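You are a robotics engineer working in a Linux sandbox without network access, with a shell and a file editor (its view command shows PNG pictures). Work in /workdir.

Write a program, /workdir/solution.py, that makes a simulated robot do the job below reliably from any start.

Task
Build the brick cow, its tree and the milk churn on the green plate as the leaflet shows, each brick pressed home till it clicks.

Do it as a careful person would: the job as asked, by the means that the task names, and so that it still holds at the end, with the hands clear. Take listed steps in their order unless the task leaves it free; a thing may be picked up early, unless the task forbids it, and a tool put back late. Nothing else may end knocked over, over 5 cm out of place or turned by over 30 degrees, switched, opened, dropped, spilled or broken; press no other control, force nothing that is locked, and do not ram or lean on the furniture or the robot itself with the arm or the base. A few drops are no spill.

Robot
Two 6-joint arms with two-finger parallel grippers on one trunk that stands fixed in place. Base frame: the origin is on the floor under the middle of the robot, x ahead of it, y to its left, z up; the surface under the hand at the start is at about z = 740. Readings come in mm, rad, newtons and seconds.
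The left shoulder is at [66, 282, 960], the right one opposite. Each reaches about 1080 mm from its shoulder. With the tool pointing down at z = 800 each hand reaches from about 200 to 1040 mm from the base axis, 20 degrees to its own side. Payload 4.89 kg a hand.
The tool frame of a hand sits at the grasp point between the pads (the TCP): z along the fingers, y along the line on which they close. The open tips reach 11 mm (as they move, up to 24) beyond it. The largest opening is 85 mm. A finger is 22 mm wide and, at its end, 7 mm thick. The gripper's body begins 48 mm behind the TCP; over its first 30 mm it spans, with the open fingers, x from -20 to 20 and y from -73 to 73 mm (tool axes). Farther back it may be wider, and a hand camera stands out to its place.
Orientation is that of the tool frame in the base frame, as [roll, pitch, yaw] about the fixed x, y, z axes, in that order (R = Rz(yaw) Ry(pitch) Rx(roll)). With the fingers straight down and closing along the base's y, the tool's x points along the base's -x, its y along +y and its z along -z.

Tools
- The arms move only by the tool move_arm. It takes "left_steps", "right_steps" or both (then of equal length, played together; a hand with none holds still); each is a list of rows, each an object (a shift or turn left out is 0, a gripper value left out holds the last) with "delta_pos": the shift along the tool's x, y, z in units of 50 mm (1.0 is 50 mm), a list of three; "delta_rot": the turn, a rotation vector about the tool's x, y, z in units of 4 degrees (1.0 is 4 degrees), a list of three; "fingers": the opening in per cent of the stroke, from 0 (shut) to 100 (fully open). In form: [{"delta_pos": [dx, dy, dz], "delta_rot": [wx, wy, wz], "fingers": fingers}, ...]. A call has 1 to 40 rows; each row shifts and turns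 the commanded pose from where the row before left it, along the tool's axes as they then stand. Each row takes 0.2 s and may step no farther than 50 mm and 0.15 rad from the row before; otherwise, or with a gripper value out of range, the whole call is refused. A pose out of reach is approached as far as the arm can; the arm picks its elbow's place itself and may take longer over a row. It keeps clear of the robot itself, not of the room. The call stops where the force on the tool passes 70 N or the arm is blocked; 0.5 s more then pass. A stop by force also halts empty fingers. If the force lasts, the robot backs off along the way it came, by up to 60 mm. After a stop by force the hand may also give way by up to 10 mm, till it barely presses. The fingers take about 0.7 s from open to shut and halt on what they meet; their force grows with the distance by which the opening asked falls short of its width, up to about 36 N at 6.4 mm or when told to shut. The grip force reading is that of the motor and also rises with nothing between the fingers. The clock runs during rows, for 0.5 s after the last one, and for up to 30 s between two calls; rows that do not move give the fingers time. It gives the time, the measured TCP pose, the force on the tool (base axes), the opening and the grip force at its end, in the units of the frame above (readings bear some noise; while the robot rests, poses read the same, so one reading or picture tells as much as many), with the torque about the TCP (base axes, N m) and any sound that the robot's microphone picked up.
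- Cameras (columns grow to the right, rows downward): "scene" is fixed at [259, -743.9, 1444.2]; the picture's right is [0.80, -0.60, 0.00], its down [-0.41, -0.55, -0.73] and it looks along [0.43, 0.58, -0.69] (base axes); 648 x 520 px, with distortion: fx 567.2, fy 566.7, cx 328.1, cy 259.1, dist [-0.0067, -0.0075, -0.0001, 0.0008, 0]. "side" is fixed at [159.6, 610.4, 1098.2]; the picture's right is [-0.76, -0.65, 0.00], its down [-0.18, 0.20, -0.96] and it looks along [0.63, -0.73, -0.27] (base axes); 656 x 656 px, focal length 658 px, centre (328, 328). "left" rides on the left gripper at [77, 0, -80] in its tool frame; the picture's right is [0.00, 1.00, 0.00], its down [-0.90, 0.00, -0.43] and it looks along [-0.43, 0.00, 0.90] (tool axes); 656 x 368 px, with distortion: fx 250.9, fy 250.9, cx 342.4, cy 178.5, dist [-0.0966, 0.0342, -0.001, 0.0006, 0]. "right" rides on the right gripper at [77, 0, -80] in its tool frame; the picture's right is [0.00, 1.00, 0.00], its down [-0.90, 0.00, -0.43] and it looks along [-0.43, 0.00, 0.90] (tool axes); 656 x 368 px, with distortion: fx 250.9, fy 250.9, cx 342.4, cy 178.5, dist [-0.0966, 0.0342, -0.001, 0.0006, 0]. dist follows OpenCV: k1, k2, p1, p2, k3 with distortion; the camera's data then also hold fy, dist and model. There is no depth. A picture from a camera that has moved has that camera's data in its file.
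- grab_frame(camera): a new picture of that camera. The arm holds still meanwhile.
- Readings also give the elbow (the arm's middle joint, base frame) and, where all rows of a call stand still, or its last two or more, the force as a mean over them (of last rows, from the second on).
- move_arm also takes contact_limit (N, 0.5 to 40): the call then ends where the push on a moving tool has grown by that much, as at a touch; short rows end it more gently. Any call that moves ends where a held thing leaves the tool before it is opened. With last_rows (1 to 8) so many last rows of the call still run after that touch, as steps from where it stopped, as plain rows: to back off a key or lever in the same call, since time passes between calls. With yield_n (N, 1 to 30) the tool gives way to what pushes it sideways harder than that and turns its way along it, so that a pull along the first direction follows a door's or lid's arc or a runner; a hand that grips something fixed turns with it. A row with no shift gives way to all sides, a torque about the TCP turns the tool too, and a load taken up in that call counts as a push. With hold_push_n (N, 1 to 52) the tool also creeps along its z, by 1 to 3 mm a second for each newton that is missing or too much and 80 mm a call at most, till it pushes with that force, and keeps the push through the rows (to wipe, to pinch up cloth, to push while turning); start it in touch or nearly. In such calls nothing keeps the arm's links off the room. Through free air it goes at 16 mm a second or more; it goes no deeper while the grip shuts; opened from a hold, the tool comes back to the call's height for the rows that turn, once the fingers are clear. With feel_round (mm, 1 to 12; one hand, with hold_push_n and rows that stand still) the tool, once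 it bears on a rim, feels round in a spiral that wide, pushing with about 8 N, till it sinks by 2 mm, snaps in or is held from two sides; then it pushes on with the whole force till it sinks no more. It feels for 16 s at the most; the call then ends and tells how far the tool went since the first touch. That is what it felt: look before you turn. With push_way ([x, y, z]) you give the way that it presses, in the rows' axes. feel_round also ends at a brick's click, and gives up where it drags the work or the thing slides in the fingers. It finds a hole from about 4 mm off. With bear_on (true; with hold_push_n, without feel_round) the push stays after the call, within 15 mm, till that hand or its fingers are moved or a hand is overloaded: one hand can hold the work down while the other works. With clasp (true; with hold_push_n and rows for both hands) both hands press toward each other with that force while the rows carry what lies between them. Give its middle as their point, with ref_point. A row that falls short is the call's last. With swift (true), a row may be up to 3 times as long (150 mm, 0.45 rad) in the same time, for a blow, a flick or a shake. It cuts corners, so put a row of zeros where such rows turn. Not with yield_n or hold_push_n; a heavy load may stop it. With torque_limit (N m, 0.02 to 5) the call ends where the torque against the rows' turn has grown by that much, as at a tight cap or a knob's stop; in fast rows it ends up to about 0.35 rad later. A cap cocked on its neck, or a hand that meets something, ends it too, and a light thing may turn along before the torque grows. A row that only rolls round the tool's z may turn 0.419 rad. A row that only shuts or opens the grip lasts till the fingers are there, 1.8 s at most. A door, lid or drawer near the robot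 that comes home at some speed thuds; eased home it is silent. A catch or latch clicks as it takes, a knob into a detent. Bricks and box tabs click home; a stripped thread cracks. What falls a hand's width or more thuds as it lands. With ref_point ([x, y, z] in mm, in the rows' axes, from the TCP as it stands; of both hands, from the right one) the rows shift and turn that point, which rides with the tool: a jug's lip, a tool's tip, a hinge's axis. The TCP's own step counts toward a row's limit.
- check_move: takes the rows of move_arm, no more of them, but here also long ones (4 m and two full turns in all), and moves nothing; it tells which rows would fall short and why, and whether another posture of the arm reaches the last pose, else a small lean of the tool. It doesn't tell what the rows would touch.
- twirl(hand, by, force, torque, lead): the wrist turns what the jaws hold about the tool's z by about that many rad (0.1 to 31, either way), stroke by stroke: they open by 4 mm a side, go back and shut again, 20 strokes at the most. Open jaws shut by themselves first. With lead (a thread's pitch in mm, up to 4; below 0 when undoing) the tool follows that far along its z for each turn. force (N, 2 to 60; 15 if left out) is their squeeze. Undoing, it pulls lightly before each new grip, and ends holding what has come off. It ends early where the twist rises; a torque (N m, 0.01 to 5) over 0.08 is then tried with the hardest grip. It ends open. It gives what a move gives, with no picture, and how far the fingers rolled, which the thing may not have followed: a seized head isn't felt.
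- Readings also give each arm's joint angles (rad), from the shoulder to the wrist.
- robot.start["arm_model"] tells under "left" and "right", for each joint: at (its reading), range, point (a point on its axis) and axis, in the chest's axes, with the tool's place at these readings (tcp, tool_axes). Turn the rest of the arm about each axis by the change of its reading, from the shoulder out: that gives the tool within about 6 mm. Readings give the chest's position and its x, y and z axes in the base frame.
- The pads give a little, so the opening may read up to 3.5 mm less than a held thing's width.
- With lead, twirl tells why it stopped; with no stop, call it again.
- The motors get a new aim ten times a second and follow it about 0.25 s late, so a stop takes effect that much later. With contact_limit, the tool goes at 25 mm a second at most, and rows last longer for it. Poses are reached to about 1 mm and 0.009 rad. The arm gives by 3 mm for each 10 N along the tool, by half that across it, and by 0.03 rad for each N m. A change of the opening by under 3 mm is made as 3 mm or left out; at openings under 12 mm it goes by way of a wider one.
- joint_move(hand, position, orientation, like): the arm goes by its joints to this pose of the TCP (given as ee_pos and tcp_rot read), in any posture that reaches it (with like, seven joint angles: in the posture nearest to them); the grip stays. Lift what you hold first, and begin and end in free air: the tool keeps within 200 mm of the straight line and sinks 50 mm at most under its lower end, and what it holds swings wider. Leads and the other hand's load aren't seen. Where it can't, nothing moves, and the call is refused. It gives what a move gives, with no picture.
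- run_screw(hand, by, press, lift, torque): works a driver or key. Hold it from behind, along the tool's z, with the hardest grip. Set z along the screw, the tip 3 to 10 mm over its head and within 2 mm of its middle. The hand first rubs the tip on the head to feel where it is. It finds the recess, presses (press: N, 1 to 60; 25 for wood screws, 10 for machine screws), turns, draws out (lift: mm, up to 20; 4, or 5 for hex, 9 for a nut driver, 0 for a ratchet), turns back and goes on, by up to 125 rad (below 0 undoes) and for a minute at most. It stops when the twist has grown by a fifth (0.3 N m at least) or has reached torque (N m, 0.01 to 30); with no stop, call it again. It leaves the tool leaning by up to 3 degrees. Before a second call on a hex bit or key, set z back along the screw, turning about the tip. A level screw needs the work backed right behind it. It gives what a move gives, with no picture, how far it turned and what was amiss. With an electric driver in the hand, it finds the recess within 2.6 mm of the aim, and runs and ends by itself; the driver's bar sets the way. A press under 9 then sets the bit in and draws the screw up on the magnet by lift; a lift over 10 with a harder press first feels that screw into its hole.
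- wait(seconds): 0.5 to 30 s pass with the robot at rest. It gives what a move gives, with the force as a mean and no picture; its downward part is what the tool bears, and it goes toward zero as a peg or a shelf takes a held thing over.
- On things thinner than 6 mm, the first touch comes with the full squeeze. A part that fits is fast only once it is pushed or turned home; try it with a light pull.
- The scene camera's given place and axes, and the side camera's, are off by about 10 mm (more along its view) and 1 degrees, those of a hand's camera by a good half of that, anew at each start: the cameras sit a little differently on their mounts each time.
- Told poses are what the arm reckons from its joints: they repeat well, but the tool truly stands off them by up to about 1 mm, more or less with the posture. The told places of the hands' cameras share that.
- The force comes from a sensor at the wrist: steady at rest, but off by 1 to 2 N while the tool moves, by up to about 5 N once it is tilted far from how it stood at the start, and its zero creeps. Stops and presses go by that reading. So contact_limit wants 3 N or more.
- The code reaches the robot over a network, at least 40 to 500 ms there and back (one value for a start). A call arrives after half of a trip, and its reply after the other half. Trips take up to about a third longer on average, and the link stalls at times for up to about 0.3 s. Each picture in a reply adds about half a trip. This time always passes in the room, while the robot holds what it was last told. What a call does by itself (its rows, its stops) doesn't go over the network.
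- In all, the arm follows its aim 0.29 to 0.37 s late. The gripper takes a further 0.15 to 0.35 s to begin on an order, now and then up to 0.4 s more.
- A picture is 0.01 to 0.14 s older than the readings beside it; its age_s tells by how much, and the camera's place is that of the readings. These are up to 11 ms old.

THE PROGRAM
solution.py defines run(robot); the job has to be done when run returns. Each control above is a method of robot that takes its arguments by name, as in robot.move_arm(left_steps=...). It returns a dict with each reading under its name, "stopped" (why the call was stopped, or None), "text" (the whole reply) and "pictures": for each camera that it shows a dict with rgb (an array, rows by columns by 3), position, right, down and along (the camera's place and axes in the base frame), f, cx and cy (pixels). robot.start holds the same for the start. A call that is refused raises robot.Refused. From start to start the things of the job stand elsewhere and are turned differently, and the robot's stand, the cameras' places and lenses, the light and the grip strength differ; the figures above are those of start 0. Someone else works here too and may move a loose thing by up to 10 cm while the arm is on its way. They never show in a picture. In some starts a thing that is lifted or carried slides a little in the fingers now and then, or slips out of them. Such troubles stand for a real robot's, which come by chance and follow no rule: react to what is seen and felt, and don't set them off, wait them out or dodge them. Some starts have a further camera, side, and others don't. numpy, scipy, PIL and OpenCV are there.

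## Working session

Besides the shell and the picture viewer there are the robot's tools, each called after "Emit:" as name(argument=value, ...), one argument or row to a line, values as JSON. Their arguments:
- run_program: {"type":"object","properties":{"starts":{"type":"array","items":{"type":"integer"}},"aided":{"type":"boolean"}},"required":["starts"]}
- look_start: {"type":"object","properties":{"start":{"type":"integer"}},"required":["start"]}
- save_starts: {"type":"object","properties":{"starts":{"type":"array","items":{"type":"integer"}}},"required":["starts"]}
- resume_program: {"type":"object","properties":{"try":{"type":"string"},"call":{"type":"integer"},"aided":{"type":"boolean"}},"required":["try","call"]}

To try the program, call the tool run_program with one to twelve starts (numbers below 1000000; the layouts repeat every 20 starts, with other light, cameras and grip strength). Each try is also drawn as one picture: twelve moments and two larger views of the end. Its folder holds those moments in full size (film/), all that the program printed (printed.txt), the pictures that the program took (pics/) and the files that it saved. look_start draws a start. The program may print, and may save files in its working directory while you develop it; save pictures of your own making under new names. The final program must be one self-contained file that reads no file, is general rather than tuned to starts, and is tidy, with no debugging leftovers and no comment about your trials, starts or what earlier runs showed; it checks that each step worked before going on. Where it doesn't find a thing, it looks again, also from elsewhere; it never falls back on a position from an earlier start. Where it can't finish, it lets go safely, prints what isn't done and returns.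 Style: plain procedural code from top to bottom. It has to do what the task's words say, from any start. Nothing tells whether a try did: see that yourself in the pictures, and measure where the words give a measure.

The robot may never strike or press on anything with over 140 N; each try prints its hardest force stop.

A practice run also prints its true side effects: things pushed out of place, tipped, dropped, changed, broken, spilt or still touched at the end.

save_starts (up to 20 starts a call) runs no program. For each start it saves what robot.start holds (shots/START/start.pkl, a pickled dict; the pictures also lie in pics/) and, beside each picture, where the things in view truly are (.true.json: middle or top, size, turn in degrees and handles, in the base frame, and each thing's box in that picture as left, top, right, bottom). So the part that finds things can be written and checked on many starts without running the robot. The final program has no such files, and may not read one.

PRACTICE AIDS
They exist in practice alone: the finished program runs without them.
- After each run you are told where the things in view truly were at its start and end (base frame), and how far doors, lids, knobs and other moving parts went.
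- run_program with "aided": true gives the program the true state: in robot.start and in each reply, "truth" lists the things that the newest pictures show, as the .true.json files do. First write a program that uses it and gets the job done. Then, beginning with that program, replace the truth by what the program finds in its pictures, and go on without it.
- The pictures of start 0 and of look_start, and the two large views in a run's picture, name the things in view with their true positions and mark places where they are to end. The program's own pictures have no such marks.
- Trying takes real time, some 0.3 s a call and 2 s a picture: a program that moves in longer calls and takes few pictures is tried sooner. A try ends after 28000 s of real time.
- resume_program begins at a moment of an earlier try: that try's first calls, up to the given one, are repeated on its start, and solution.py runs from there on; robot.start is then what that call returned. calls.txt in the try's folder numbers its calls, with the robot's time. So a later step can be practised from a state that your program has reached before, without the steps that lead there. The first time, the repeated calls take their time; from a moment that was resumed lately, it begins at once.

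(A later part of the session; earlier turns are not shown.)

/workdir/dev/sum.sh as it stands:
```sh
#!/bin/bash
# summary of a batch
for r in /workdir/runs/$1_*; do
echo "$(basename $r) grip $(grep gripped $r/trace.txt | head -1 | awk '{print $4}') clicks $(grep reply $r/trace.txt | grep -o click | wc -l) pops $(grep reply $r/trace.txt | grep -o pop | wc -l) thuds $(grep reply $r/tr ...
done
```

Emit:
run_program(
  starts=[300,301,302,303,304,305,306,307,308,309,310,311],
)

```text
start 300: the program ran to its end; ended at 1109 s after 712 calls; force stops 0; side effects: none; picture: runs/038_start300/film.png
truly, at the start (base frame, mm): green base plate middle [662.0, -116.0, 745.0], turned 34.0 degrees; black two-by-two brick middle [726.0, 323.0, 752.0], turned -10.0 degrees; black two-by-two brick middle [663.0, -407.0, 752.0], turned -46.0 degrees; white two-by-two brick middle [694.0, -486.0, 752.0], turned 137.0 degrees; white two-by-two brick middle [917.0, 185.0, 752.0], turned 135.0 degrees; white two-by-six brick middle [937.0, 48.0, 752.0], turned 92.0 degrees; brown two-by-two brick middle [727.0, 46.0, 752.0], turned 88.0 degrees; white two-by-two brick middle [590.0, 152.0, 752.0], turned -167.0 degrees; brown two-by-three brick middle [675.0, 220.0, 752.0], turned 168.0 degrees; white two-by-four building plate middle [803.0, 44.0, 745.0], turned -130.0 degrees; red two-by-three brick middle [637.0, 55.0, 752.0], turned 40.0 degrees; white two-by-four brick middle [661.0, -343.0, 752.0], turned -171.0 degrees; brown two-by-four brick middle [829.0, 183.0, 752.0], turned 179.0 degrees; pink two-by-two sloped brick middle [626.0, -562.0, 752.0], turned 172.0 degrees; yellow round brick middle [570.0, -513.0, 752.0], turned 98.0 degrees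; yellow round brick middle [720.0, -266.0, 752.0], turned 82.0 degrees
truly, at the end (base frame, mm): green base plate middle [660.0, -118.0, 745.0], turned 34.0 degrees; black two-by-two brick middle [656.0, -82.0, 758.0], turned -56.0 degrees; black two-by-two brick middle [709.0, -47.0, 758.0], turned 34.0 degrees; white two-by-two brick middle [656.0, -82.0, 777.0], turned -146.0 degrees; white two-by-two brick middle [683.0, -65.0, 816.0], turned -146.0 degrees; white two-by-six brick middle [683.0, -65.0, 797.0], turned -146.0 degrees; brown two-by-two brick middle [709.0, -47.0, 816.0], turned 34.0 degrees; white two-by-two brick middle [709.0, -47.0, 777.0], turned 124.0 degrees; brown two-by-three brick middle [650.0, -87.0, 816.0], turned -146.0 degrees; white two-by-four building plate middle [696.0, -56.0, 829.0], turned -146.0 degrees; red two-by-three brick middle [650.0, -87.0, 835.0], turned 34.0 degrees; white two-by-four brick middle [643.0, -92.0, 854.0], turned -146.0 degrees; brown two-by-four brick middle [657.0, -83.0, 873.0], turned 124.0 degrees; pink two-by-two sloped brick middle [630.0, -101.0, 873.0], turned -146.0 degrees; yellow round brick middle [637.0, -68.0, 893.0], turned 163.0 degrees; yellow round brick middle [663.0, -108.0, 892.0], turned 99.0 degrees
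131|205 !put back white 2x2
168|263 !dropped white 2x2
168|263 !search [693.40 -485.40]
476|714 !no click yellow round
476|714 !put back yellow round
531|808 !dropped grey round
531|808 !search [748.60 -85.90]
543|819 !voted grey round [864.00 -58.00 743.76] 3.19
556|840 !lying grey round [860.00 -58.00 747.76] 5.29 misfit 5.32 centre [866.35 -57.85 752.20] up [0.17 0.07 -0.98] x [0.89 -0.44 0.12]
556|840 !righting left width 34.75 approach [-0.00 -0.50 -0.87] release [0.48 -0.52 -0.71] up [0.53 -0.83 -0.19] at [841.68 50.68 759.17]
583|889 !voted grey round [848.00 46.00 755.76] 5.21
595|911 !lying grey round [848.00 46.00 759.76] 8.97 misfit 10.96 centre [849.21 44.15 753.78] up [0.61 -0.79 0.05] x [-0.24 -0.11 0.97]
595|911 !righting left width 31.63 approach [-0.00 0.00 -1.00] release [0.43 -0.56 -0.71] up [0.41 -0.53 0.74] at [841.78 47.67 750.33]
The cow, the tree and the churn are built.
calls 713 real s 650

start 301: the program ran to its end; ended at 915 s after 555 calls; force stops 0; side effects: none; picture: runs/038_start301/film.png
truly, at the start (base frame, mm): green base plate middle [757.0, -238.0, 745.0], turned -7.0 degrees; black two-by-two brick middle [842.0, 182.0, 752.0], turned 177.0 degrees; black two-by-two brick middle [734.0, -591.0, 752.0], turned -116.0 degrees; white two-by-two brick middle [608.0, -173.0, 752.0], turned 91.0 degrees; white two-by-two brick middle [547.0, 126.0, 752.0], turned -177.0 degrees; white two-by-six brick middle [687.0, 190.0, 752.0], turned -93.0 degrees; brown two-by-two brick middle [566.0, 208.0, 752.0], turned 122.0 degrees; white two-by-two brick middle [819.0, 80.0, 752.0], turned -118.0 degrees; brown two-by-three brick middle [541.0, -53.0, 752.0], turned -41.0 degrees; white two-by-four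 building plate middle [523.0, -156.0, 745.0], turned -87.0 degrees; red two-by-three brick middle [694.0, 41.0, 752.0], turned -20.0 degrees; white two-by-four brick middle [538.0, -470.0, 752.0], turned -89.0 degrees; brown two-by-four brick middle [616.0, 381.0, 752.0], turned -73.0 degrees; pink two-by-two sloped brick middle [516.0, -379.0, 752.0], turned -148.0 degrees; yellow round brick middle [717.0, -347.0, 752.0], turned 152.0 degrees; yellow round brick middle [683.0, -365.0, 752.0], turned 88.0 degrees
truly, at the end (base frame, mm): green base plate middle [758.0, -238.0, 745.0], turned -8.0 degrees; black two-by-two brick middle [778.0, -208.0, 758.0], turned 172.0 degrees; black two-by-two brick middle [841.0, -217.0, 758.0], turned -97.0 degrees; white two-by-two brick middle [841.0, -217.0, 777.0], turned 83.0 degrees; white two-by-two brick middle [778.0, -208.0, 777.0], turned 172.0 degrees; white two-by-six brick middle [810.0, -213.0, 797.0], turned 172.0 degrees; brown two-by-two brick middle [841.0, -217.0, 816.0], turned 82.0 degrees; white two-by-two brick middle [810.0, -212.0, 816.0], turned 172.0 degrees; brown two-by-three brick middle [770.0, -207.0, 816.0], turned -8.0 degrees; white two-by-four building plate middle [825.0, -215.0, 829.0], turned 172.0 degrees; red two-by-three brick middle [770.0, -207.0, 835.0], turned -8.0 degrees; white two-by-four brick middle [762.0, -206.0, 854.0], turned -8.0 degrees; brown two-by-four brick middle [778.0, -208.0, 873.0], turned 82.0 degrees; pink two-by-two sloped brick middle [746.0, -204.0, 873.0], turned 172.0 degrees; yellow round brick middle [773.0, -183.0, 893.0], turned 144.0 degrees; yellow round brick middle [767.0, -231.0, 892.0], turned 80.0 degrees
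The cow, the tree and the churn are built.
calls 556 real s 538

start 302: the program ran to its end; ended at 1105 s after 652 calls; force stops 0; side effects: none; picture: runs/038_start302/film.png
truly, at the start (base frame, mm): green base plate middle [739.0, -240.0, 745.0], turned 5.0 degrees; black two-by-two brick middle [533.0, -205.0, 752.0], turned 116.0 degrees; black two-by-two brick middle [473.0, -107.0, 752.0], turned 135.0 degrees; white two-by-two brick middle [772.0, -90.0, 752.0], turned 75.0 degrees; white two-by-two brick middle [703.0, -9.0, 752.0], turned 46.0 degrees; white two-by-six brick middle [592.0, 134.0, 752.0], turned 64.0 degrees; brown two-by-two brick middle [650.0, 281.0, 752.0], turned -30.0 degrees; white two-by-two brick middle [501.0, 333.0, 752.0], turned -142.0 degrees; brown two-by-three brick middle [488.0, 49.0, 752.0], turned 133.0 degrees; white two-by-four building plate middle [572.0, -90.0, 745.0], turned 139.0 degrees; red two-by-three brick middle [670.0, -126.0, 752.0], turned 93.0 degrees; white two-by-four brick middle [577.0, -576.0, 752.0], turned 67.0 degrees; brown two-by-four brick middle [775.0, 190.0, 752.0], turned 127.0 degrees; pink two-by-two sloped brick middle [521.0, -280.0, 752.0], turned -26.0 degrees; yellow round brick middle [497.0, -367.0, 752.0], turned 156.0 degrees; yellow round brick middle [748.0, -612.0, 752.0], turned -85.0 degrees
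truly, at the end (base frame, mm): green base plate middle [738.0, -242.0, 745.0], turned 4.0 degrees; black two-by-two brick middle [815.0, -204.0, 758.0], turned 94.0 degrees; black two-by-two brick middle [751.0, -209.0, 758.0], turned 94.0 degrees; white two-by-two brick middle [751.0, -209.0, 777.0], turned 94.0 degrees; white two-by-two brick middle [815.0, -204.0, 777.0], turned 4.0 degrees; white two-by-six brick middle [783.0, -207.0, 797.0], turned 4.0 degrees; brown two-by-two brick middle [815.0, -204.0, 816.0], turned -86.0 degrees; white two-by-two brick middle [783.0, -207.0, 816.0], turned -176.0 degrees; brown two-by-three brick middle [743.0, -209.0, 816.0], turned -176.0 degrees; white two-by-four building plate middle [799.0, -205.0, 829.0], turned -176.0 degrees; red two-by-three brick middle [743.0, -209.0, 835.0], turned 4.0 degrees; white two-by-four brick middle [735.0, -210.0, 854.0], turned -176.0 degrees; brown two-by-four brick middle [751.0, -209.0, 873.0], turned 94.0 degrees; pink two-by-two sloped brick middle [719.0, -211.0, 873.0], turned -176.0 degrees; yellow round brick middle [745.0, -233.0, 893.0], turned 177.0 degrees; yellow round brick middle [742.0, -185.0, 892.0], turned -20.0 degrees
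81|113 !voted black 2x2 [476.00 -106.00 751.72] 4.54
93|155 !standing black 2x2 black 2x2 [473.00 -107.00]
164|266 !search [772.00 -90.00]
237|380 !dropped brown 2x2
237|380 !search [669.00 82.50]
292|480 !dropped white 2x2
294|481 !search [810.50 -186.40]
440|728 !dropped pink slope
440|728 !search [578.60 -260.10]
452|744 !voted pink slope [488.00 -254.00 743.72] 3.45
464|767 !lying pink slope [488.00 -250.00 743.72] 8.23 misfit 3.77 centre [482.24 -252.50 745.67] up [0.55 -0.33 -0.76] x [-0.66 0.39 -0.64]
464|767 !righting right width 31.80 approach [-0.61 0.36 -0.71] release [0.61 -0.36 -0.71] up [0.66 -0.39 0.64] at [488.84 -255.22 751.89]
The cow, the tree and the churn are built.
calls 653 real s 615

start 303: the program ran to its end; ended at 1015 s after 528 calls; force stops 0; side effects: none; picture: runs/038_start303/film.png
truly, at the start (base frame, mm): green base plate middle [762.0, -158.0, 745.0], turned -93.0 degrees; black two-by-two brick middle [646.0, -135.0, 752.0], turned -118.0 degrees; black two-by-two brick middle [642.0, -304.0, 752.0], turned 130.0 degrees; white two-by-two brick middle [878.0, -377.0, 752.0], turned 23.0 degrees; white two-by-two brick middle [816.0, 83.0, 752.0], turned -141.0 degrees; white two-by-six brick middle [871.0, 302.0, 752.0], turned -167.0 degrees; brown two-by-two brick middle [892.0, 137.0, 752.0], turned 177.0 degrees; white two-by-two brick middle [922.0, 47.0, 752.0], turned -25.0 degrees; brown two-by-three brick middle [635.0, 47.0, 752.0], turned 73.0 degrees; white two-by-four building plate middle [631.0, 157.0, 745.0], turned -54.0 degrees; red two-by-three brick middle [731.0, 14.0, 752.0], turned -2.0 degrees; white two-by-four brick middle [828.0, -577.0, 752.0], turned 51.0 degrees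; brown two-by-four brick middle [734.0, 316.0, 752.0], turned 74.0 degrees; pink two-by-two sloped brick middle [625.0, -230.0, 752.0], turned 80.0 degrees; yellow round brick middle [891.0, -326.0, 752.0], turned -152.0 degrees; yellow round brick middle [731.0, -575.0, 752.0], turned 155.0 degrees
truly, at the end (base frame, mm): green base plate middle [763.0, -158.0, 745.0], turned -93.0 degrees; black two-by-two brick middle [732.0, -140.0, 758.0], turned -93.0 degrees; black two-by-two brick middle [735.0, -76.0, 758.0], turned 177.0 degrees; white two-by-two brick middle [735.0, -76.0, 777.0], turned -3.0 degrees; white two-by-two brick middle [732.0, -140.0, 777.0], turned -93.0 degrees; white two-by-six brick middle [734.0, -108.0, 797.0], turned 87.0 degrees; brown two-by-two brick middle [735.0, -76.0, 816.0], turned 177.0 degrees; white two-by-two brick middle [734.0, -108.0, 816.0], turned -93.0 degrees; brown two-by-three brick middle [731.0, -148.0, 816.0], turned 87.0 degrees; white two-by-four building plate middle [734.0, -92.0, 829.0], turned -93.0 degrees; red two-by-three brick middle [731.0, -148.0, 835.0], turned -93.0 degrees; white two-by-four brick middle [731.0, -156.0, 854.0], turned 87.0 degrees; brown two-by-four brick middle [732.0, -140.0, 873.0], turned -3.0 degrees; pink two-by-two sloped brick middle [730.0, -172.0, 874.0], turned -93.0 degrees; yellow round brick middle [708.0, -147.0, 893.0], turned -155.0 degrees; yellow round brick middle [756.0, -150.0, 893.0], turned -178.0 degrees
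83|154 !search [642.00 -304.00]
The cow, the tree and the churn are built.
calls 529 real s 562

start 304: the program ran to its end; ended at 1134 s after 640 calls; force stops 0; side effects: none; picture: runs/038_start304/film.png
truly, at the start (base frame, mm): green base plate middle [558.0, -151.0, 745.0], turned -89.0 degrees; black two-by-two brick middle [698.0, -210.0, 752.0], turned 148.0 degrees; black two-by-two brick middle [451.0, -384.0, 752.0], turned -39.0 degrees; white two-by-two brick middle [427.0, -81.0, 752.0], turned 155.0 degrees; white two-by-two brick middle [675.0, -148.0, 752.0], turned -173.0 degrees; white two-by-six brick middle [495.0, 224.0, 752.0], turned 81.0 degrees; brown two-by-two brick middle [684.0, -11.0, 752.0], turned -132.0 degrees; white two-by-two brick middle [630.0, 69.0, 752.0], turned -178.0 degrees; brown two-by-three brick middle [693.0, 216.0, 752.0], turned -9.0 degrees; white two-by-four building plate middle [435.0, 388.0, 745.0], turned -142.0 degrees; red two-by-three brick middle [485.0, 47.0, 752.0], turned 178.0 degrees; white two-by-four brick middle [631.0, -324.0, 752.0], turned -10.0 degrees; brown two-by-four brick middle [518.0, 350.0, 752.0], turned 118.0 degrees; pink two-by-two sloped brick middle [599.0, -465.0, 752.0], turned 134.0 degrees; yellow round brick middle [531.0, -295.0, 752.0], turned 142.0 degrees; yellow round brick middle [589.0, -592.0, 752.0], turned 85.0 degrees
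truly, at the end (base frame, mm): green base plate middle [556.0, -153.0, 745.0], turned -89.0 degrees; black two-by-two brick middle [589.0, -168.0, 758.0], turned -179.0 degrees; black two-by-two brick middle [590.0, -232.0, 758.0], turned 1.0 degrees; white two-by-two brick middle [589.0, -200.0, 816.0], turned -179.0 degrees; white two-by-two brick middle [590.0, -232.0, 777.0], turned -179.0 degrees; white two-by-six brick middle [589.0, -200.0, 797.0], turned 91.0 degrees; brown two-by-two brick middle [590.0, -232.0, 816.0], turned -179.0 degrees; white two-by-two brick middle [589.0, -168.0, 777.0], turned -179.0 degrees; brown two-by-three brick middle [589.0, -160.0, 816.0], turned -89.0 degrees; white two-by-four building plate middle [590.0, -216.0, 829.0], turned 91.0 degrees; red two-by-three brick middle [589.0, -160.0, 835.0], turned 91.0 degrees; white two-by-four brick middle [589.0, -152.0, 854.0], turned 91.0 degrees; brown two-by-four brick middle [589.0, -168.0, 873.0], turned -179.0 degrees; pink two-by-two sloped brick middle [589.0, -136.0, 874.0], turned 91.0 degrees; yellow round brick middle [565.0, -161.0, 893.0], turned -166.0 degrees; yellow round brick middle [613.0, -160.0, 893.0], turned 103.0 degrees
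311|525 !no click white 2x4 plate
403|692 !dropped yellow round
405|694 !search [652.80 -159.50]
417|709 !voted yellow round [664.00 -162.00 743.62] 1.93
433|740 !lying yellow round [664.00 -162.00 743.62] 5.07 misfit 6.56 centre [664.96 -162.59 746.42] up [0.74 -0.67 0.01] x [-0.00 0.02 1.00]
433|740 !righting right width 15.63 approach [-0.53 0.47 -0.71] release [0.03 -0.71 -0.71] up [-0.00 0.01 1.00] at [700.77 -170.06 739.73]
460|791 !plate found [556.00 -153.00 739.62 0.00 0.00 91.01]
613|1076 !put back lime 2x2
The cow, the tree and the churn are built.
calls 641 real s 642

start 305: the program ran to its end; ended at 1129 s after 622 calls; force stops 0; side effects: none; picture: runs/038_start305/film.png
truly, at the start (base frame, mm): green base plate middle [845.0, -119.0, 745.0], turned -117.0 degrees; black two-by-two brick middle [707.0, -11.0, 752.0], turned 95.0 degrees; black two-by-two brick middle [820.0, -315.0, 752.0], turned 153.0 degrees; white two-by-two brick middle [757.0, -601.0, 752.0], turned -29.0 degrees; white two-by-two brick middle [672.0, 285.0, 752.0], turned -172.0 degrees; white two-by-six brick middle [960.0, 198.0, 752.0], turned -4.0 degrees; brown two-by-two brick middle [758.0, 78.0, 752.0], turned -80.0 degrees; white two-by-two brick middle [815.0, 126.0, 752.0], turned -14.0 degrees; brown two-by-three brick middle [817.0, 245.0, 752.0], turned 65.0 degrees; white two-by-four building plate middle [836.0, 378.0, 745.0], turned 107.0 degrees; red two-by-three brick middle [894.0, 92.0, 752.0], turned 53.0 degrees; white two-by-four brick middle [742.0, -305.0, 752.0], turned 5.0 degrees; brown two-by-four brick middle [646.0, 111.0, 752.0], turned -33.0 degrees; pink two-by-two sloped brick middle [888.0, -270.0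, 752.0], turned -111.0 degrees; yellow round brick middle [674.0, -456.0, 752.0], turned -172.0 degrees; yellow round brick middle [723.0, -460.0, 752.0], turned -91.0 degrees
truly, at the end (base frame, mm): green base plate middle [847.0, -117.0, 745.0], turned -117.0 degrees; black two-by-two brick middle [855.0, -31.0, 758.0], turned 63.0 degrees; black two-by-two brick middle [826.0, -88.0, 758.0], turned 153.0 degrees; white two-by-two brick middle [855.0, -31.0, 777.0], turned -27.0 degrees; white two-by-two brick middle [841.0, -60.0, 816.0], turned -117.0 degrees; white two-by-six brick middle [841.0, -60.0, 797.0], turned 63.0 degrees; brown two-by-two brick middle [855.0, -31.0, 816.0], turned -117.0 degrees; white two-by-two brick middle [826.0, -88.0, 777.0], turned -27.0 degrees; brown two-by-three brick middle [822.0, -95.0, 816.0], turned 63.0 degrees; white two-by-four building plate middle [848.0, -45.0, 829.0], turned -117.0 degrees; red two-by-three brick middle [822.0, -95.0, 835.0], turned 63.0 degrees; white two-by-four brick middle [819.0, -102.0, 854.0], turned 63.0 degrees; brown two-by-four brick middle [826.0, -88.0, 873.0], turned -27.0 degrees; pink two-by-two sloped brick middle [811.0, -117.0, 873.0], turned -117.0 degrees; yellow round brick middle [844.0, -106.0, 893.0], turned -139.0 degrees; yellow round brick middle [801.0, -84.0, 893.0], turned -75.0 degrees
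196|342 !search [700.00 -30.00]
313|556 !put back brown 2x3
The cow, the tree and the churn are built.
calls 623 real s 603

start 306: the program ran to its end; ended at 967 s after 530 calls; force stops 0; side effects: none; picture: runs/038_start306/film.png
truly, at the start (base frame, mm): green base plate middle [580.0, -152.0, 745.0], turned -89.0 degrees; black two-by-two brick middle [603.0, 363.0, 752.0], turned 40.0 degrees; black two-by-two brick middle [688.0, -230.0, 752.0], turned 75.0 degrees; white two-by-two brick middle [423.0, -235.0, 752.0], turned -179.0 degrees; white two-by-two brick middle [577.0, 49.0, 752.0], turned -60.0 degrees; white two-by-six brick middle [667.0, 229.0, 752.0], turned 3.0 degrees; brown two-by-two brick middle [603.0, -15.0, 752.0], turned -138.0 degrees; white two-by-two brick middle [503.0, 214.0, 752.0], turned -2.0 degrees; brown two-by-three brick middle [505.0, 116.0, 752.0], turned 12.0 degrees; white two-by-four building plate middle [456.0, 320.0, 745.0], turned -83.0 degrees; red two-by-three brick middle [502.0, -14.0, 752.0], turned -98.0 degrees; white two-by-four brick middle [471.0, -382.0, 752.0], turned 27.0 degrees; brown two-by-four brick middle [417.0, -69.0, 752.0], turned -85.0 degrees; pink two-by-two sloped brick middle [512.0, -535.0, 752.0], turned 122.0 degrees; yellow round brick middle [683.0, -316.0, 752.0], turned 174.0 degrees; yellow round brick middle [429.0, -137.0, 752.0], turned 32.0 degrees
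truly, at the end (base frame, mm): green base plate middle [581.0, -154.0, 745.0], turned -90.0 degrees; black two-by-two brick middle [613.0, -170.0, 758.0], turned 0.0 degrees; black two-by-two brick middle [613.0, -234.0, 758.0], turned 90.0 degrees; white two-by-two brick middle [613.0, -202.0, 816.0], turned -180.0 degrees; white two-by-two brick middle [613.0, -170.0, 777.0], turned 0.0 degrees; white two-by-six brick middle [613.0, -202.0, 797.0], turned -90.0 degrees; brown two-by-two brick middle [613.0, -234.0, 816.0], turned -90.0 degrees; white two-by-two brick middle [613.0, -234.0, 777.0], turned 0.0 degrees; brown two-by-three brick middle [613.0, -162.0, 816.0], turned 90.0 degrees; white two-by-four building plate middle [613.0, -218.0, 829.0], turned -90.0 degrees; red two-by-three brick middle [613.0, -162.0, 835.0], turned -90.0 degrees; white two-by-four brick middle [613.0, -154.0, 854.0], turned 90.0 degrees; brown two-by-four brick middle [613.0, -170.0, 873.0], turned -180.0 degrees; pink two-by-two sloped brick middle [613.0, -138.0, 873.0], turned 90.0 degrees; yellow round brick middle [637.0, -161.0, 893.0], turned 175.0 degrees; yellow round brick middle [589.0, -162.0, 893.0], turned -2.0 degrees
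215|382 !search [423.00 -235.00]
The cow, the tree and the churn are built.
calls 531 real s 557

start 307: the program ran to its end; ended at 898 s after 529 calls; force stops 0; side effects: none; picture: runs/038_start307/film.png
truly, at the start (base frame, mm): green base plate middle [665.0, -219.0, 745.0], turned -3.0 degrees; black two-by-two brick middle [463.0, 161.0, 752.0], turned 127.0 degrees; black two-by-two brick middle [488.0, -367.0, 752.0], turned 114.0 degrees; white two-by-two brick middle [507.0, -89.0, 752.0], turned 5.0 degrees; white two-by-two brick middle [661.0, 305.0, 752.0], turned 28.0 degrees; white two-by-six brick middle [530.0, 105.0, 752.0], turned 72.0 degrees; brown two-by-two brick middle [695.0, 7.0, 752.0], turned -15.0 degrees; white two-by-two brick middle [632.0, -4.0, 752.0], turned 49.0 degrees; brown two-by-three brick middle [498.0, 231.0, 752.0], turned 114.0 degrees; white two-by-four building plate middle [737.0, 208.0, 745.0], turned 19.0 degrees; red two-by-three brick middle [567.0, -44.0, 752.0], turned 99.0 degrees; white two-by-four brick middle [594.0, -391.0, 752.0], turned -102.0 degrees; brown two-by-four brick middle [577.0, 331.0, 752.0], turned 110.0 degrees; pink two-by-two sloped brick middle [572.0, -495.0, 752.0], turned 127.0 degrees; yellow round brick middle [478.0, -476.0, 752.0], turned 147.0 degrees; yellow round brick middle [485.0, -563.0, 752.0], turned -120.0 degrees
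truly, at the end (base frame, mm): green base plate middle [665.0, -220.0, 745.0], turned -3.0 degrees; black two-by-two brick middle [747.0, -192.0, 758.0], turned 87.0 degrees; black two-by-two brick middle [683.0, -188.0, 758.0], turned 87.0 degrees; white two-by-two brick middle [747.0, -192.0, 777.0], turned -3.0 degrees; white two-by-two brick middle [715.0, -190.0, 816.0], turned -3.0 degrees; white two-by-six brick middle [715.0, -190.0, 797.0], turned -3.0 degrees; brown two-by-two brick middle [747.0, -192.0, 816.0], turned -3.0 degrees; white two-by-two brick middle [683.0, -188.0, 777.0], turned -3.0 degrees; brown two-by-three brick middle [675.0, -188.0, 816.0], turned 177.0 degrees; white two-by-four building plate middle [731.0, -191.0, 829.0], turned -3.0 degrees; red two-by-three brick middle [675.0, -188.0, 835.0], turned 177.0 degrees; white two-by-four brick middle [667.0, -188.0, 854.0], turned 177.0 degrees; brown two-by-four brick middle [683.0, -188.0, 873.0], turned 87.0 degrees; pink two-by-two sloped brick middle [651.0, -187.0, 874.0], turned 177.0 degrees; yellow round brick middle [674.0, -212.0, 893.0], turned 157.0 degrees; yellow round brick middle [676.0, -164.0, 893.0], turned -67.0 degrees
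The cow, the tree and the churn are built.
calls 530 real s 539

start 308: the program ran to its end; ended at 818 s after 550 calls; force stops 0; side effects: none; picture: runs/038_start308/film.png
truly, at the start (base frame, mm): green base plate middle [708.0, -101.0, 745.0], turned -89.0 degrees; black two-by-two brick middle [590.0, -64.0, 752.0], turned -22.0 degrees; black two-by-two brick middle [713.0, -523.0, 752.0], turned -150.0 degrees; white two-by-two brick middle [819.0, -261.0, 752.0], turned -73.0 degrees; white two-by-two brick middle [901.0, 234.0, 752.0], turned 46.0 degrees; white two-by-six brick middle [840.0, -131.0, 752.0], turned -116.0 degrees; brown two-by-two brick middle [834.0, 16.0, 752.0], turned -17.0 degrees; white two-by-two brick middle [696.0, 253.0, 752.0], turned -92.0 degrees; brown two-by-three brick middle [613.0, 328.0, 752.0], turned -170.0 degrees; white two-by-four building plate middle [853.0, 95.0, 745.0], turned 103.0 degrees; red two-by-three brick middle [697.0, 82.0, 752.0], turned 6.0 degrees; white two-by-four brick middle [615.0, -462.0, 752.0], turned 29.0 degrees; brown two-by-four brick middle [628.0, 153.0, 752.0], turned -81.0 degrees; pink two-by-two sloped brick middle [844.0, -386.0, 752.0], turned 28.0 degrees; yellow round brick middle [727.0, -262.0, 752.0], turned -174.0 degrees; yellow round brick middle [814.0, -207.0, 752.0], turned 150.0 degrees
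truly, at the end (base frame, mm): green base plate middle [705.0, -97.0, 745.0], turned -89.0 degrees; black two-by-two brick middle [673.0, -82.0, 758.0], turned -89.0 degrees; black two-by-two brick middle [671.0, -18.0, 758.0], turned -88.0 degrees; white two-by-two brick middle [672.0, -18.0, 777.0], turned -88.0 degrees; white two-by-two brick middle [673.0, -50.0, 816.0], turned 2.0 degrees; white two-by-six brick middle [672.0, -50.0, 797.0], turned -89.0 degrees; brown two-by-two brick middle [672.0, -18.0, 816.0], turned 1.0 degrees; white two-by-two brick middle [673.0, -82.0, 777.0], turned -89.0 degrees; brown two-by-three brick middle [674.0, -90.0, 816.0], turned 91.0 degrees; white two-by-four building plate middle [672.0, -34.0, 829.0], turned 92.0 degrees; red two-by-three brick middle [674.0, -90.0, 835.0], turned -89.0 degrees; white two-by-four brick middle [674.0, -98.0, 854.0], turned 92.0 degrees; brown two-by-four brick middle [674.0, -82.0, 873.0], turned -178.0 degrees; pink two-by-two sloped brick middle [675.0, -114.0, 873.0], turned -88.0 degrees; yellow round brick middle [651.0, -90.0, 893.0], turned -172.0 degrees; yellow round brick middle [699.0, -89.0, 892.0], turned -178.0 degrees
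110|163 !search [590.00 -64.00]
256|377 !put back brown 2x3
The cow, the tree and the churn are built.
calls 551 real s 500

start 309: the program ran to its end; ended at 1217 s after 677 calls; force stops 0; side effects: none; picture: runs/038_start309/film.png
truly, at the start (base frame, mm): green base plate middle [600.0, -33.0, 745.0], turned -165.0 degrees; black two-by-two brick middle [658.0, 100.0, 752.0], turned -71.0 degrees; black two-by-two brick middle [758.0, -1.0, 752.0], turned -51.0 degrees; white two-by-two brick middle [562.0, -165.0, 752.0], turned -118.0 degrees; white two-by-two brick middle [820.0, 433.0, 752.0], turned -102.0 degrees; white two-by-six brick middle [835.0, -72.0, 752.0], turned 178.0 degrees; brown two-by-two brick middle [628.0, 166.0, 752.0], turned -76.0 degrees; white two-by-two brick middle [550.0, 485.0, 752.0], turned 165.0 degrees; brown two-by-three brick middle [576.0, 101.0, 752.0], turned -169.0 degrees; white two-by-four building plate middle [881.0, 139.0, 745.0], turned -29.0 degrees; red two-by-three brick middle [754.0, 134.0, 752.0], turned 47.0 degrees; white two-by-four brick middle [582.0, -264.0, 752.0], turned 101.0 degrees; brown two-by-four brick middle [733.0, 401.0, 752.0], turned 17.0 degrees; pink two-by-two sloped brick middle [691.0, -287.0, 752.0], turned -69.0 degrees; yellow round brick middle [522.0, -221.0, 752.0], turned 38.0 degrees; yellow round brick middle [532.0, -277.0, 752.0], turned -78.0 degrees
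truly, at the end (base frame, mm): green base plate middle [600.0, -33.0, 745.0], turned -166.0 degrees; black two-by-two brick middle [670.0, 18.0, 758.0], turned -76.0 degrees; black two-by-two brick middle [608.0, 2.0, 758.0], turned -76.0 degrees; white two-by-two brick middle [670.0, 18.0, 777.0], turned -76.0 degrees; white two-by-two brick middle [608.0, 2.0, 777.0], turned -76.0 degrees; white two-by-six brick middle [639.0, 10.0, 797.0], turned -166.0 degrees; brown two-by-two brick middle [670.0, 18.0, 816.0], turned -76.0 degrees; white two-by-two brick middle [639.0, 10.0, 816.0], turned -166.0 degrees; brown two-by-three brick middle [600.0, 0.0, 816.0], turned -166.0 degrees; white two-by-four building plate middle [654.0, 14.0, 829.0], turned 14.0 degrees; red two-by-three brick middle [600.0, 0.0, 835.0], turned 14.0 degrees; white two-by-four brick middle [592.0, -2.0, 854.0], turned -166.0 degrees; brown two-by-four brick middle [608.0, 2.0, 873.0], turned -76.0 degrees; pink two-by-two sloped brick middle [577.0, -6.0, 873.0], turned -166.0 degrees; yellow round brick middle [606.0, -23.0, 893.0], turned 52.0 degrees; yellow round brick middle [594.0, 23.0, 893.0], turned -31.0 degrees
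254|446 !no click brown 2x3
331|575 !put back white 2x4
346|608 !dropped white 2x4
348|609 !search [639.00 11.00]
360|625 !voted white 2x4 [604.00 -38.00 743.26] 2.10
373|651 !standing white 2x4 white 2x4 [624.00 -34.00]
373|651 !righting right width 63.80 approach [0.00 0.26 -0.97] release [0.00 0.26 -0.97] up [0.00 -0.00 1.00] at [640.00 -186.90 739.26]
399|702 !plate found [599.00 -33.00 739.26 -0.00 -0.00 -166.28]
444|780 !put back brown 2x4
557|989 !dropped brown round
557|989 !search [642.00 -270.60]
The cow, the tree and the churn are built.
calls 678 real s 674

start 310: the program ran to its end; ended at 822 s after 575 calls; force stops 0; side effects: none; picture: runs/038_start310/film.png
truly, at the start (base frame, mm): green base plate middle [663.0, -253.0, 745.0], turned 97.0 degrees; black two-by-two brick middle [580.0, -87.0, 752.0], turned -60.0 degrees; black two-by-two brick middle [486.0, -287.0, 752.0], turned 171.0 degrees; white two-by-two brick middle [585.0, -543.0, 752.0], turned -138.0 degrees; white two-by-two brick middle [487.0, 153.0, 752.0], turned -136.0 degrees; white two-by-six brick middle [465.0, 41.0, 752.0], turned -9.0 degrees; brown two-by-two brick middle [479.0, -73.0, 752.0], turned 74.0 degrees; white two-by-two brick middle [656.0, -80.0, 752.0], turned 20.0 degrees; brown two-by-three brick middle [590.0, 50.0, 752.0], turned -90.0 degrees; white two-by-four building plate middle [704.0, 203.0, 745.0], turned 127.0 degrees; red two-by-three brick middle [514.0, -164.0, 752.0], turned -174.0 degrees; white two-by-four brick middle [440.0, -547.0, 752.0], turned 80.0 degrees; brown two-by-four brick middle [501.0, 330.0, 752.0], turned -179.0 degrees; pink two-by-two sloped brick middle [567.0, -450.0, 752.0],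 turned 9.0 degrees; yellow round brick middle [411.0, -294.0, 752.0], turned -4.0 degrees; yellow round brick middle [545.0, -220.0, 752.0], turned 45.0 degrees
truly, at the end (base frame, mm): green base plate middle [662.0, -253.0, 745.0], turned 98.0 degrees; black two-by-two brick middle [628.0, -242.0, 758.0], turned -82.0 degrees; black two-by-two brick middle [620.0, -178.0, 758.0], turned -172.0 degrees; white two-by-two brick middle [624.0, -210.0, 816.0], turned -172.0 degrees; white two-by-two brick middle [629.0, -242.0, 777.0], turned -172.0 degrees; white two-by-six brick middle [624.0, -210.0, 797.0], turned 98.0 degrees; brown two-by-two brick middle [620.0, -178.0, 816.0], turned 98.0 degrees; white two-by-two brick middle [620.0, -178.0, 777.0], turned 8.0 degrees; brown two-by-three brick middle [630.0, -250.0, 816.0], turned 98.0 degrees; white two-by-four building plate middle [622.0, -194.0, 829.0], turned 98.0 degrees; red two-by-three brick middle [630.0, -250.0, 835.0], turned 98.0 degrees; white two-by-four brick middle [632.0, -258.0, 854.0], turned 98.0 degrees; brown two-by-four brick middle [630.0, -242.0, 873.0], turned -172.0 degrees; pink two-by-two sloped brick middle [634.0, -273.0, 873.0], turned -82.0 degrees; yellow round brick middle [607.0, -253.0, 893.0], turned -21.0 degrees; yellow round brick middle [655.0, -246.0, 892.0], turned 31.0 degrees
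209|282 !search [478.00 -74.00]
438|613 !no click yellow round
438|613 !put back yellow round
The cow, the tree and the churn are built.
calls 576 real s 515

start 311: the program ran to its end; ended at 1035 s after 608 calls; force stops 0; side effects: none; picture: runs/038_start311/film.png
truly, at the start (base frame, mm): green base plate middle [586.0, -73.0, 745.0], turned -87.0 degrees; black two-by-two brick middle [453.0, -99.0, 752.0], turned -77.0 degrees; black two-by-two brick middle [752.0, 23.0, 752.0], turned -99.0 degrees; white two-by-two brick middle [670.0, -301.0, 752.0], turned 119.0 degrees; white two-by-two brick middle [508.0, 126.0, 752.0], turned -102.0 degrees; white two-by-six brick middle [537.0, 248.0, 752.0], turned -81.0 degrees; brown two-by-two brick middle [551.0, 391.0, 752.0], turned 20.0 degrees; white two-by-two brick middle [488.0, 461.0, 752.0], turned -66.0 degrees; brown two-by-three brick middle [468.0, 239.0, 752.0], turned 143.0 degrees; white two-by-four building plate middle [681.0, 111.0, 745.0], turned 11.0 degrees; red two-by-three brick middle [845.0, 190.0, 752.0], turned -50.0 degrees; white two-by-four brick middle [508.0, -543.0, 752.0], turned 87.0 degrees; brown two-by-four brick middle [815.0, 282.0, 752.0], turned 173.0 degrees; pink two-by-two sloped brick middle [581.0, -352.0, 752.0], turned -74.0 degrees; yellow round brick middle [693.0, -151.0, 752.0], turned 107.0 degrees; yellow round brick middle [714.0, -402.0, 752.0], turned 31.0 degrees
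truly, at the end (base frame, mm): green base plate middle [585.0, -71.0, 745.0], turned -86.0 degrees; black two-by-two brick middle [622.0, -149.0, 758.0], turned -86.0 degrees; black two-by-two brick middle [618.0, -85.0, 758.0], turned -86.0 degrees; white two-by-two brick middle [622.0, -149.0, 777.0], turned 94.0 degrees; white two-by-two brick middle [618.0, -85.0, 777.0], turned -176.0 degrees; white two-by-six brick middle [620.0, -117.0, 797.0], turned -86.0 degrees; brown two-by-two brick middle [622.0, -149.0, 816.0], turned 4.0 degrees; white two-by-two brick middle [620.0, -117.0, 816.0], turned -176.0 degrees; brown two-by-three brick middle [618.0, -77.0, 816.0], turned 94.0 degrees; white two-by-four building plate middle [621.0, -133.0, 829.0], turned -86.0 degrees; red two-by-three brick middle [618.0, -77.0, 835.0], turned -86.0 degrees; white two-by-four brick middle [617.0, -68.0, 854.0], turned -86.0 degrees; brown two-by-four brick middle [618.0, -84.0, 873.0], turned -176.0 degrees; pink two-by-two sloped brick middle [616.0, -52.0, 873.0], turned 94.0 degrees; yellow round brick middle [594.0, -78.0, 893.0], turned 137.0 degrees; yellow round brick middle [642.0, -75.0, 892.0], turned 64.0 degrees
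343|563 !put back brown 2x4
348|575 !dropped brown 2x4
348|575 !search [815.20 281.60]
400|658 !no click pink slope
438|720 !search [692.00 -151.00]
451|734 !voted yellow round [692.00 -150.00 747.13] 1.82
466|762 !lying yellow round [692.00 -150.00 751.13] 4.14 misfit 6.10 centre [692.24 -150.41 752.26] up [-0.07 0.02 1.00] x [0.98 -0.18 0.07]
536|896 !put back brown round
The cow, the tree and the churn are built.
calls 609 real s 604
```

```bash
cd /workdir && cp -r src dev/src_038; dev/sum.sh 038 | cut -c1-70; grep -h "plate stays" runs/038_*/trace.txt
```

```text
038_start300 grip 36.60 clicks 20 pops 0 thuds 1 t 708|1102: 131 put b
038_start301 grip 21.70 clicks 20 pops 0 thuds 0 t 551|908: 
038_start302 grip 36.00 clicks 20 pops 0 thuds 2 t 648|1098: 93 standi
038_start303 grip 43.40 clicks 21 pops 1 thuds 0 t 524|1005: 
038_start304 grip 22.90 clicks 21 pops 1 thuds 1 t 636|1125: 311 no cl
038_start305 grip 33.00 clicks 20 pops 0 thuds 0 t 618|1120: 313 put b
038_start306 grip 37.10 clicks 20 pops 0 thuds 0 t 526|959: 
038_start307 grip 36.80 clicks 20 pops 0 thuds 0 t 525|890: 
038_start308 grip 24.10 clicks 21 pops 1 thuds 0 t 546|811: 256 put ba
038_start309 grip 37.10 clicks 20 pops 0 thuds 2 t 673|1209: 254 no cl
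038_start310 grip 39.30 clicks 20 pops 0 thuds 0 t 571|815: 438 no cli
038_start311 grip 27.10 clicks 20 pops 0 thuds 0 t 604|1027: 343 put b
475|713 plate stays 12579 0.85
564|859 plate stays 5283 0.95
602|929 plate stays 19 0.92
471|782 plate stays 0 1
440|755 plate stays 7944 0.94
380|668 plate stays 8273 0.95
437|612 plate stays 10374 0.83
```

View /workdir/runs/038_start309/film.png

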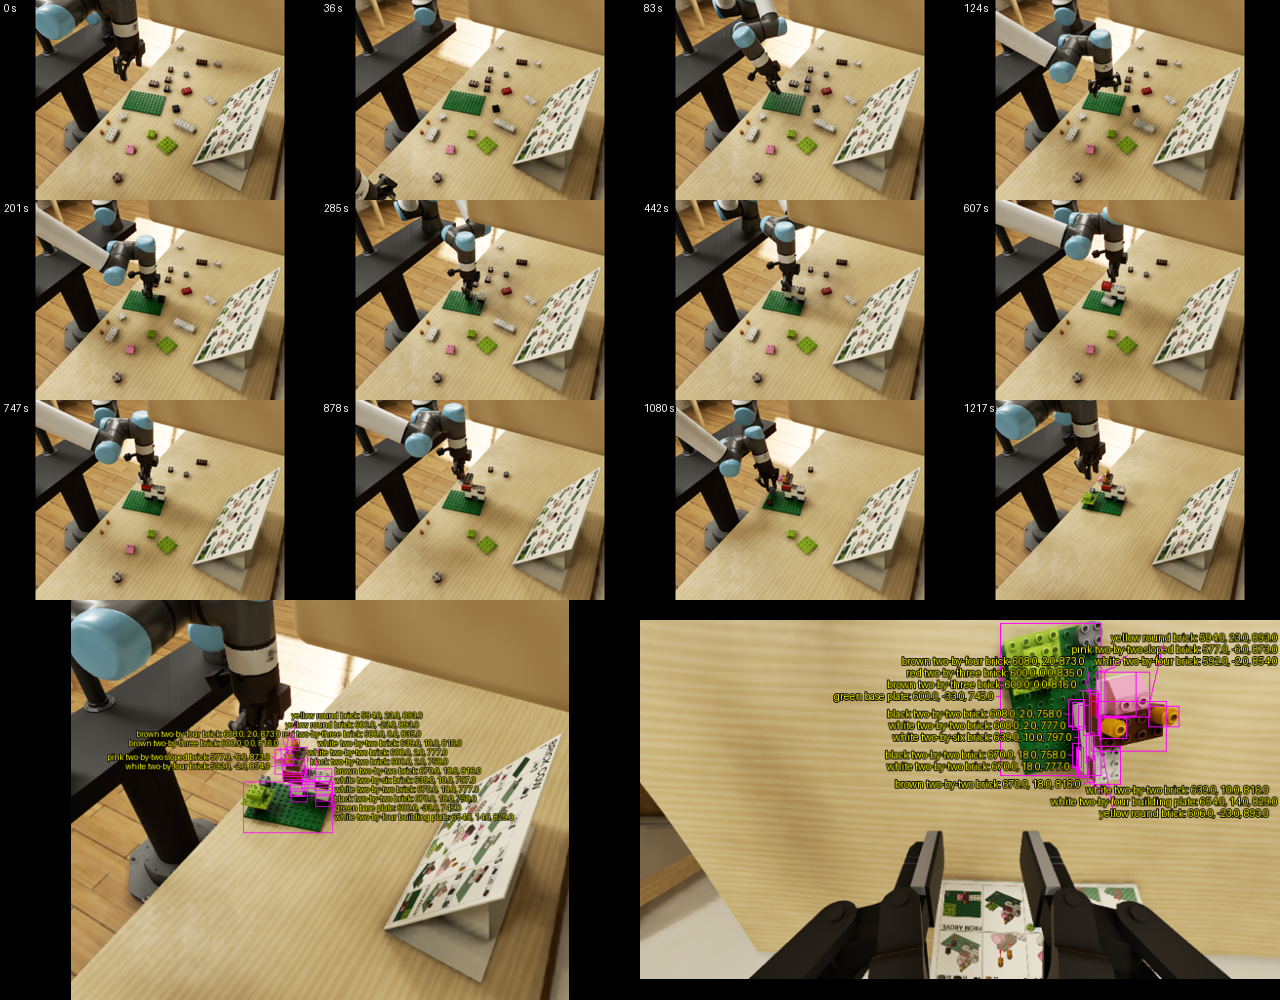

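```bash
cd /workdir && for r in 303 304 308; do echo == $r; grep -B4 -A7 "reply.*pop" runs/038_start$r/trace.txt | cut -c1-130; done
```

```text
== 303
170|312 hover [-0.35 -0.30 7.21 0.01 -0.14 0.01] 0.46 0.00
172|315 hover [-0.29 -0.16 7.11 0.06 -0.07 -0.11] 0.36 0.00
173|317  press 6.00 h 3.76 F 6.10 side [-0.01 -1.70] xy [-0.04 0.19]
174|318  press 8.00 h 3.66 F 7.80 side [-0.08 -2.10] xy [-0.04 0.19]
175|320 reply pop None
175|320  press 10.00 h 2.86 F 10.90 side [0.09 -1.59] xy [0.04 0.49]
176|321 reply click, click None
176|321  press 12.00 h 0.16 F 9.20 side [-0.46 -0.72] xy [-0.14 0.28]
179|327 PLAN 4 white 2x6 left direct 0.13 at [870.00 301.00] grasp [0.00 0.00 0.00] tilt 0.00
181|330 sight white 2x6 scan 0.85 fit 1.00 moved [0.76 0.35 -0.27 1.24]
185|338 gripped 31.50 43.80 off [-0.17 -0.36 0.36 -0.27 0.09 0.00] seen [0.40 -0.02 -0.03] 0.95 free [-0.05 0.66 0.01]
188|346 held dx 0.11 [0.02 -0.04] 0.90 free [-0.01 0.68 0.09]
== 304
266|443 reply click None
266|443  press 12.00 h 0.01 F 8.60 side [1.83 1.69] xy [0.06 -0.33]
269|448 PLAN 8 red 2x3 left direct 0.42 at [484.00 46.00] grasp [0.00 0.00 180.01] tilt 0.00
271|452 sight red 2x3 scan 0.84 fit 0.99 moved [-0.15 -0.44 -0.49 -2.13]
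274|459 reply pop None
275|459 gripped 31.50 22.50 off [-0.54 -0.06 -0.87 0.02 -0.05 0.21] seen [0.08 -0.06 -0.13] 0.82 free [0.38 -0.11 -0.67]
278|465 held dx 0.42 [-0.14 0.04] 0.86 free [1.50 -0.80 -1.17]
278|465 plate [0.20 -0.07 0.18 0.12 -0.21 -0.05] fit 0.93
278|465 rim 0
278|465 seat [0.01 -0.03 -0.04]
281|471 hover [-0.10 0.01 6.94 0.01 0.01 -0.02] 0.10 0.00
282|473  press 6.00 h 3.37 F 6.40 side [1.14 0.91] xy [-0.25 -0.10]
== 308
350|521 hover [0.31 0.41 6.99 -0.07 -0.24 0.20] 0.60 0.00
352|523 hover [0.14 0.12 6.99 -0.07 -0.30 0.20] 0.26 0.00
353|525  press 6.00 h 2.71 F 4.00 side [0.78 -1.34] xy [0.11 0.11]
354|526  press 8.00 h 2.51 F 8.00 side [1.16 -2.47] xy [0.11 0.11]
355|527 reply pop None
355|527  press 10.00 h 2.31 F 10.20 side [1.75 -3.09] xy [0.12 0.31]
356|528  press 12.00 h 1.91 F 13.70 side [2.14 -4.22] xy [0.01 0.12]
357|529 reply click, click None
357|529  press 14.00 h -0.89 F 13.40 side [1.73 -4.41] xy [0.11 0.43]
360|533 PLAN 11 brown 2x4 right direct 0.49 at [628.00 153.00] grasp [0.00 0.00 0.00] tilt 0.00
362|536 sight brown 2x4 scan 0.74 fit 0.98 moved [-0.51 -0.38 -0.69 2.09]
366|542 gripped 31.70 23.70 off [-0.20 0.13 -0.13 0.17 -0.10 -0.02] seen [0.26 0.00 0.01] 0.93 free [0.48 -0.14 -0.49]
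```

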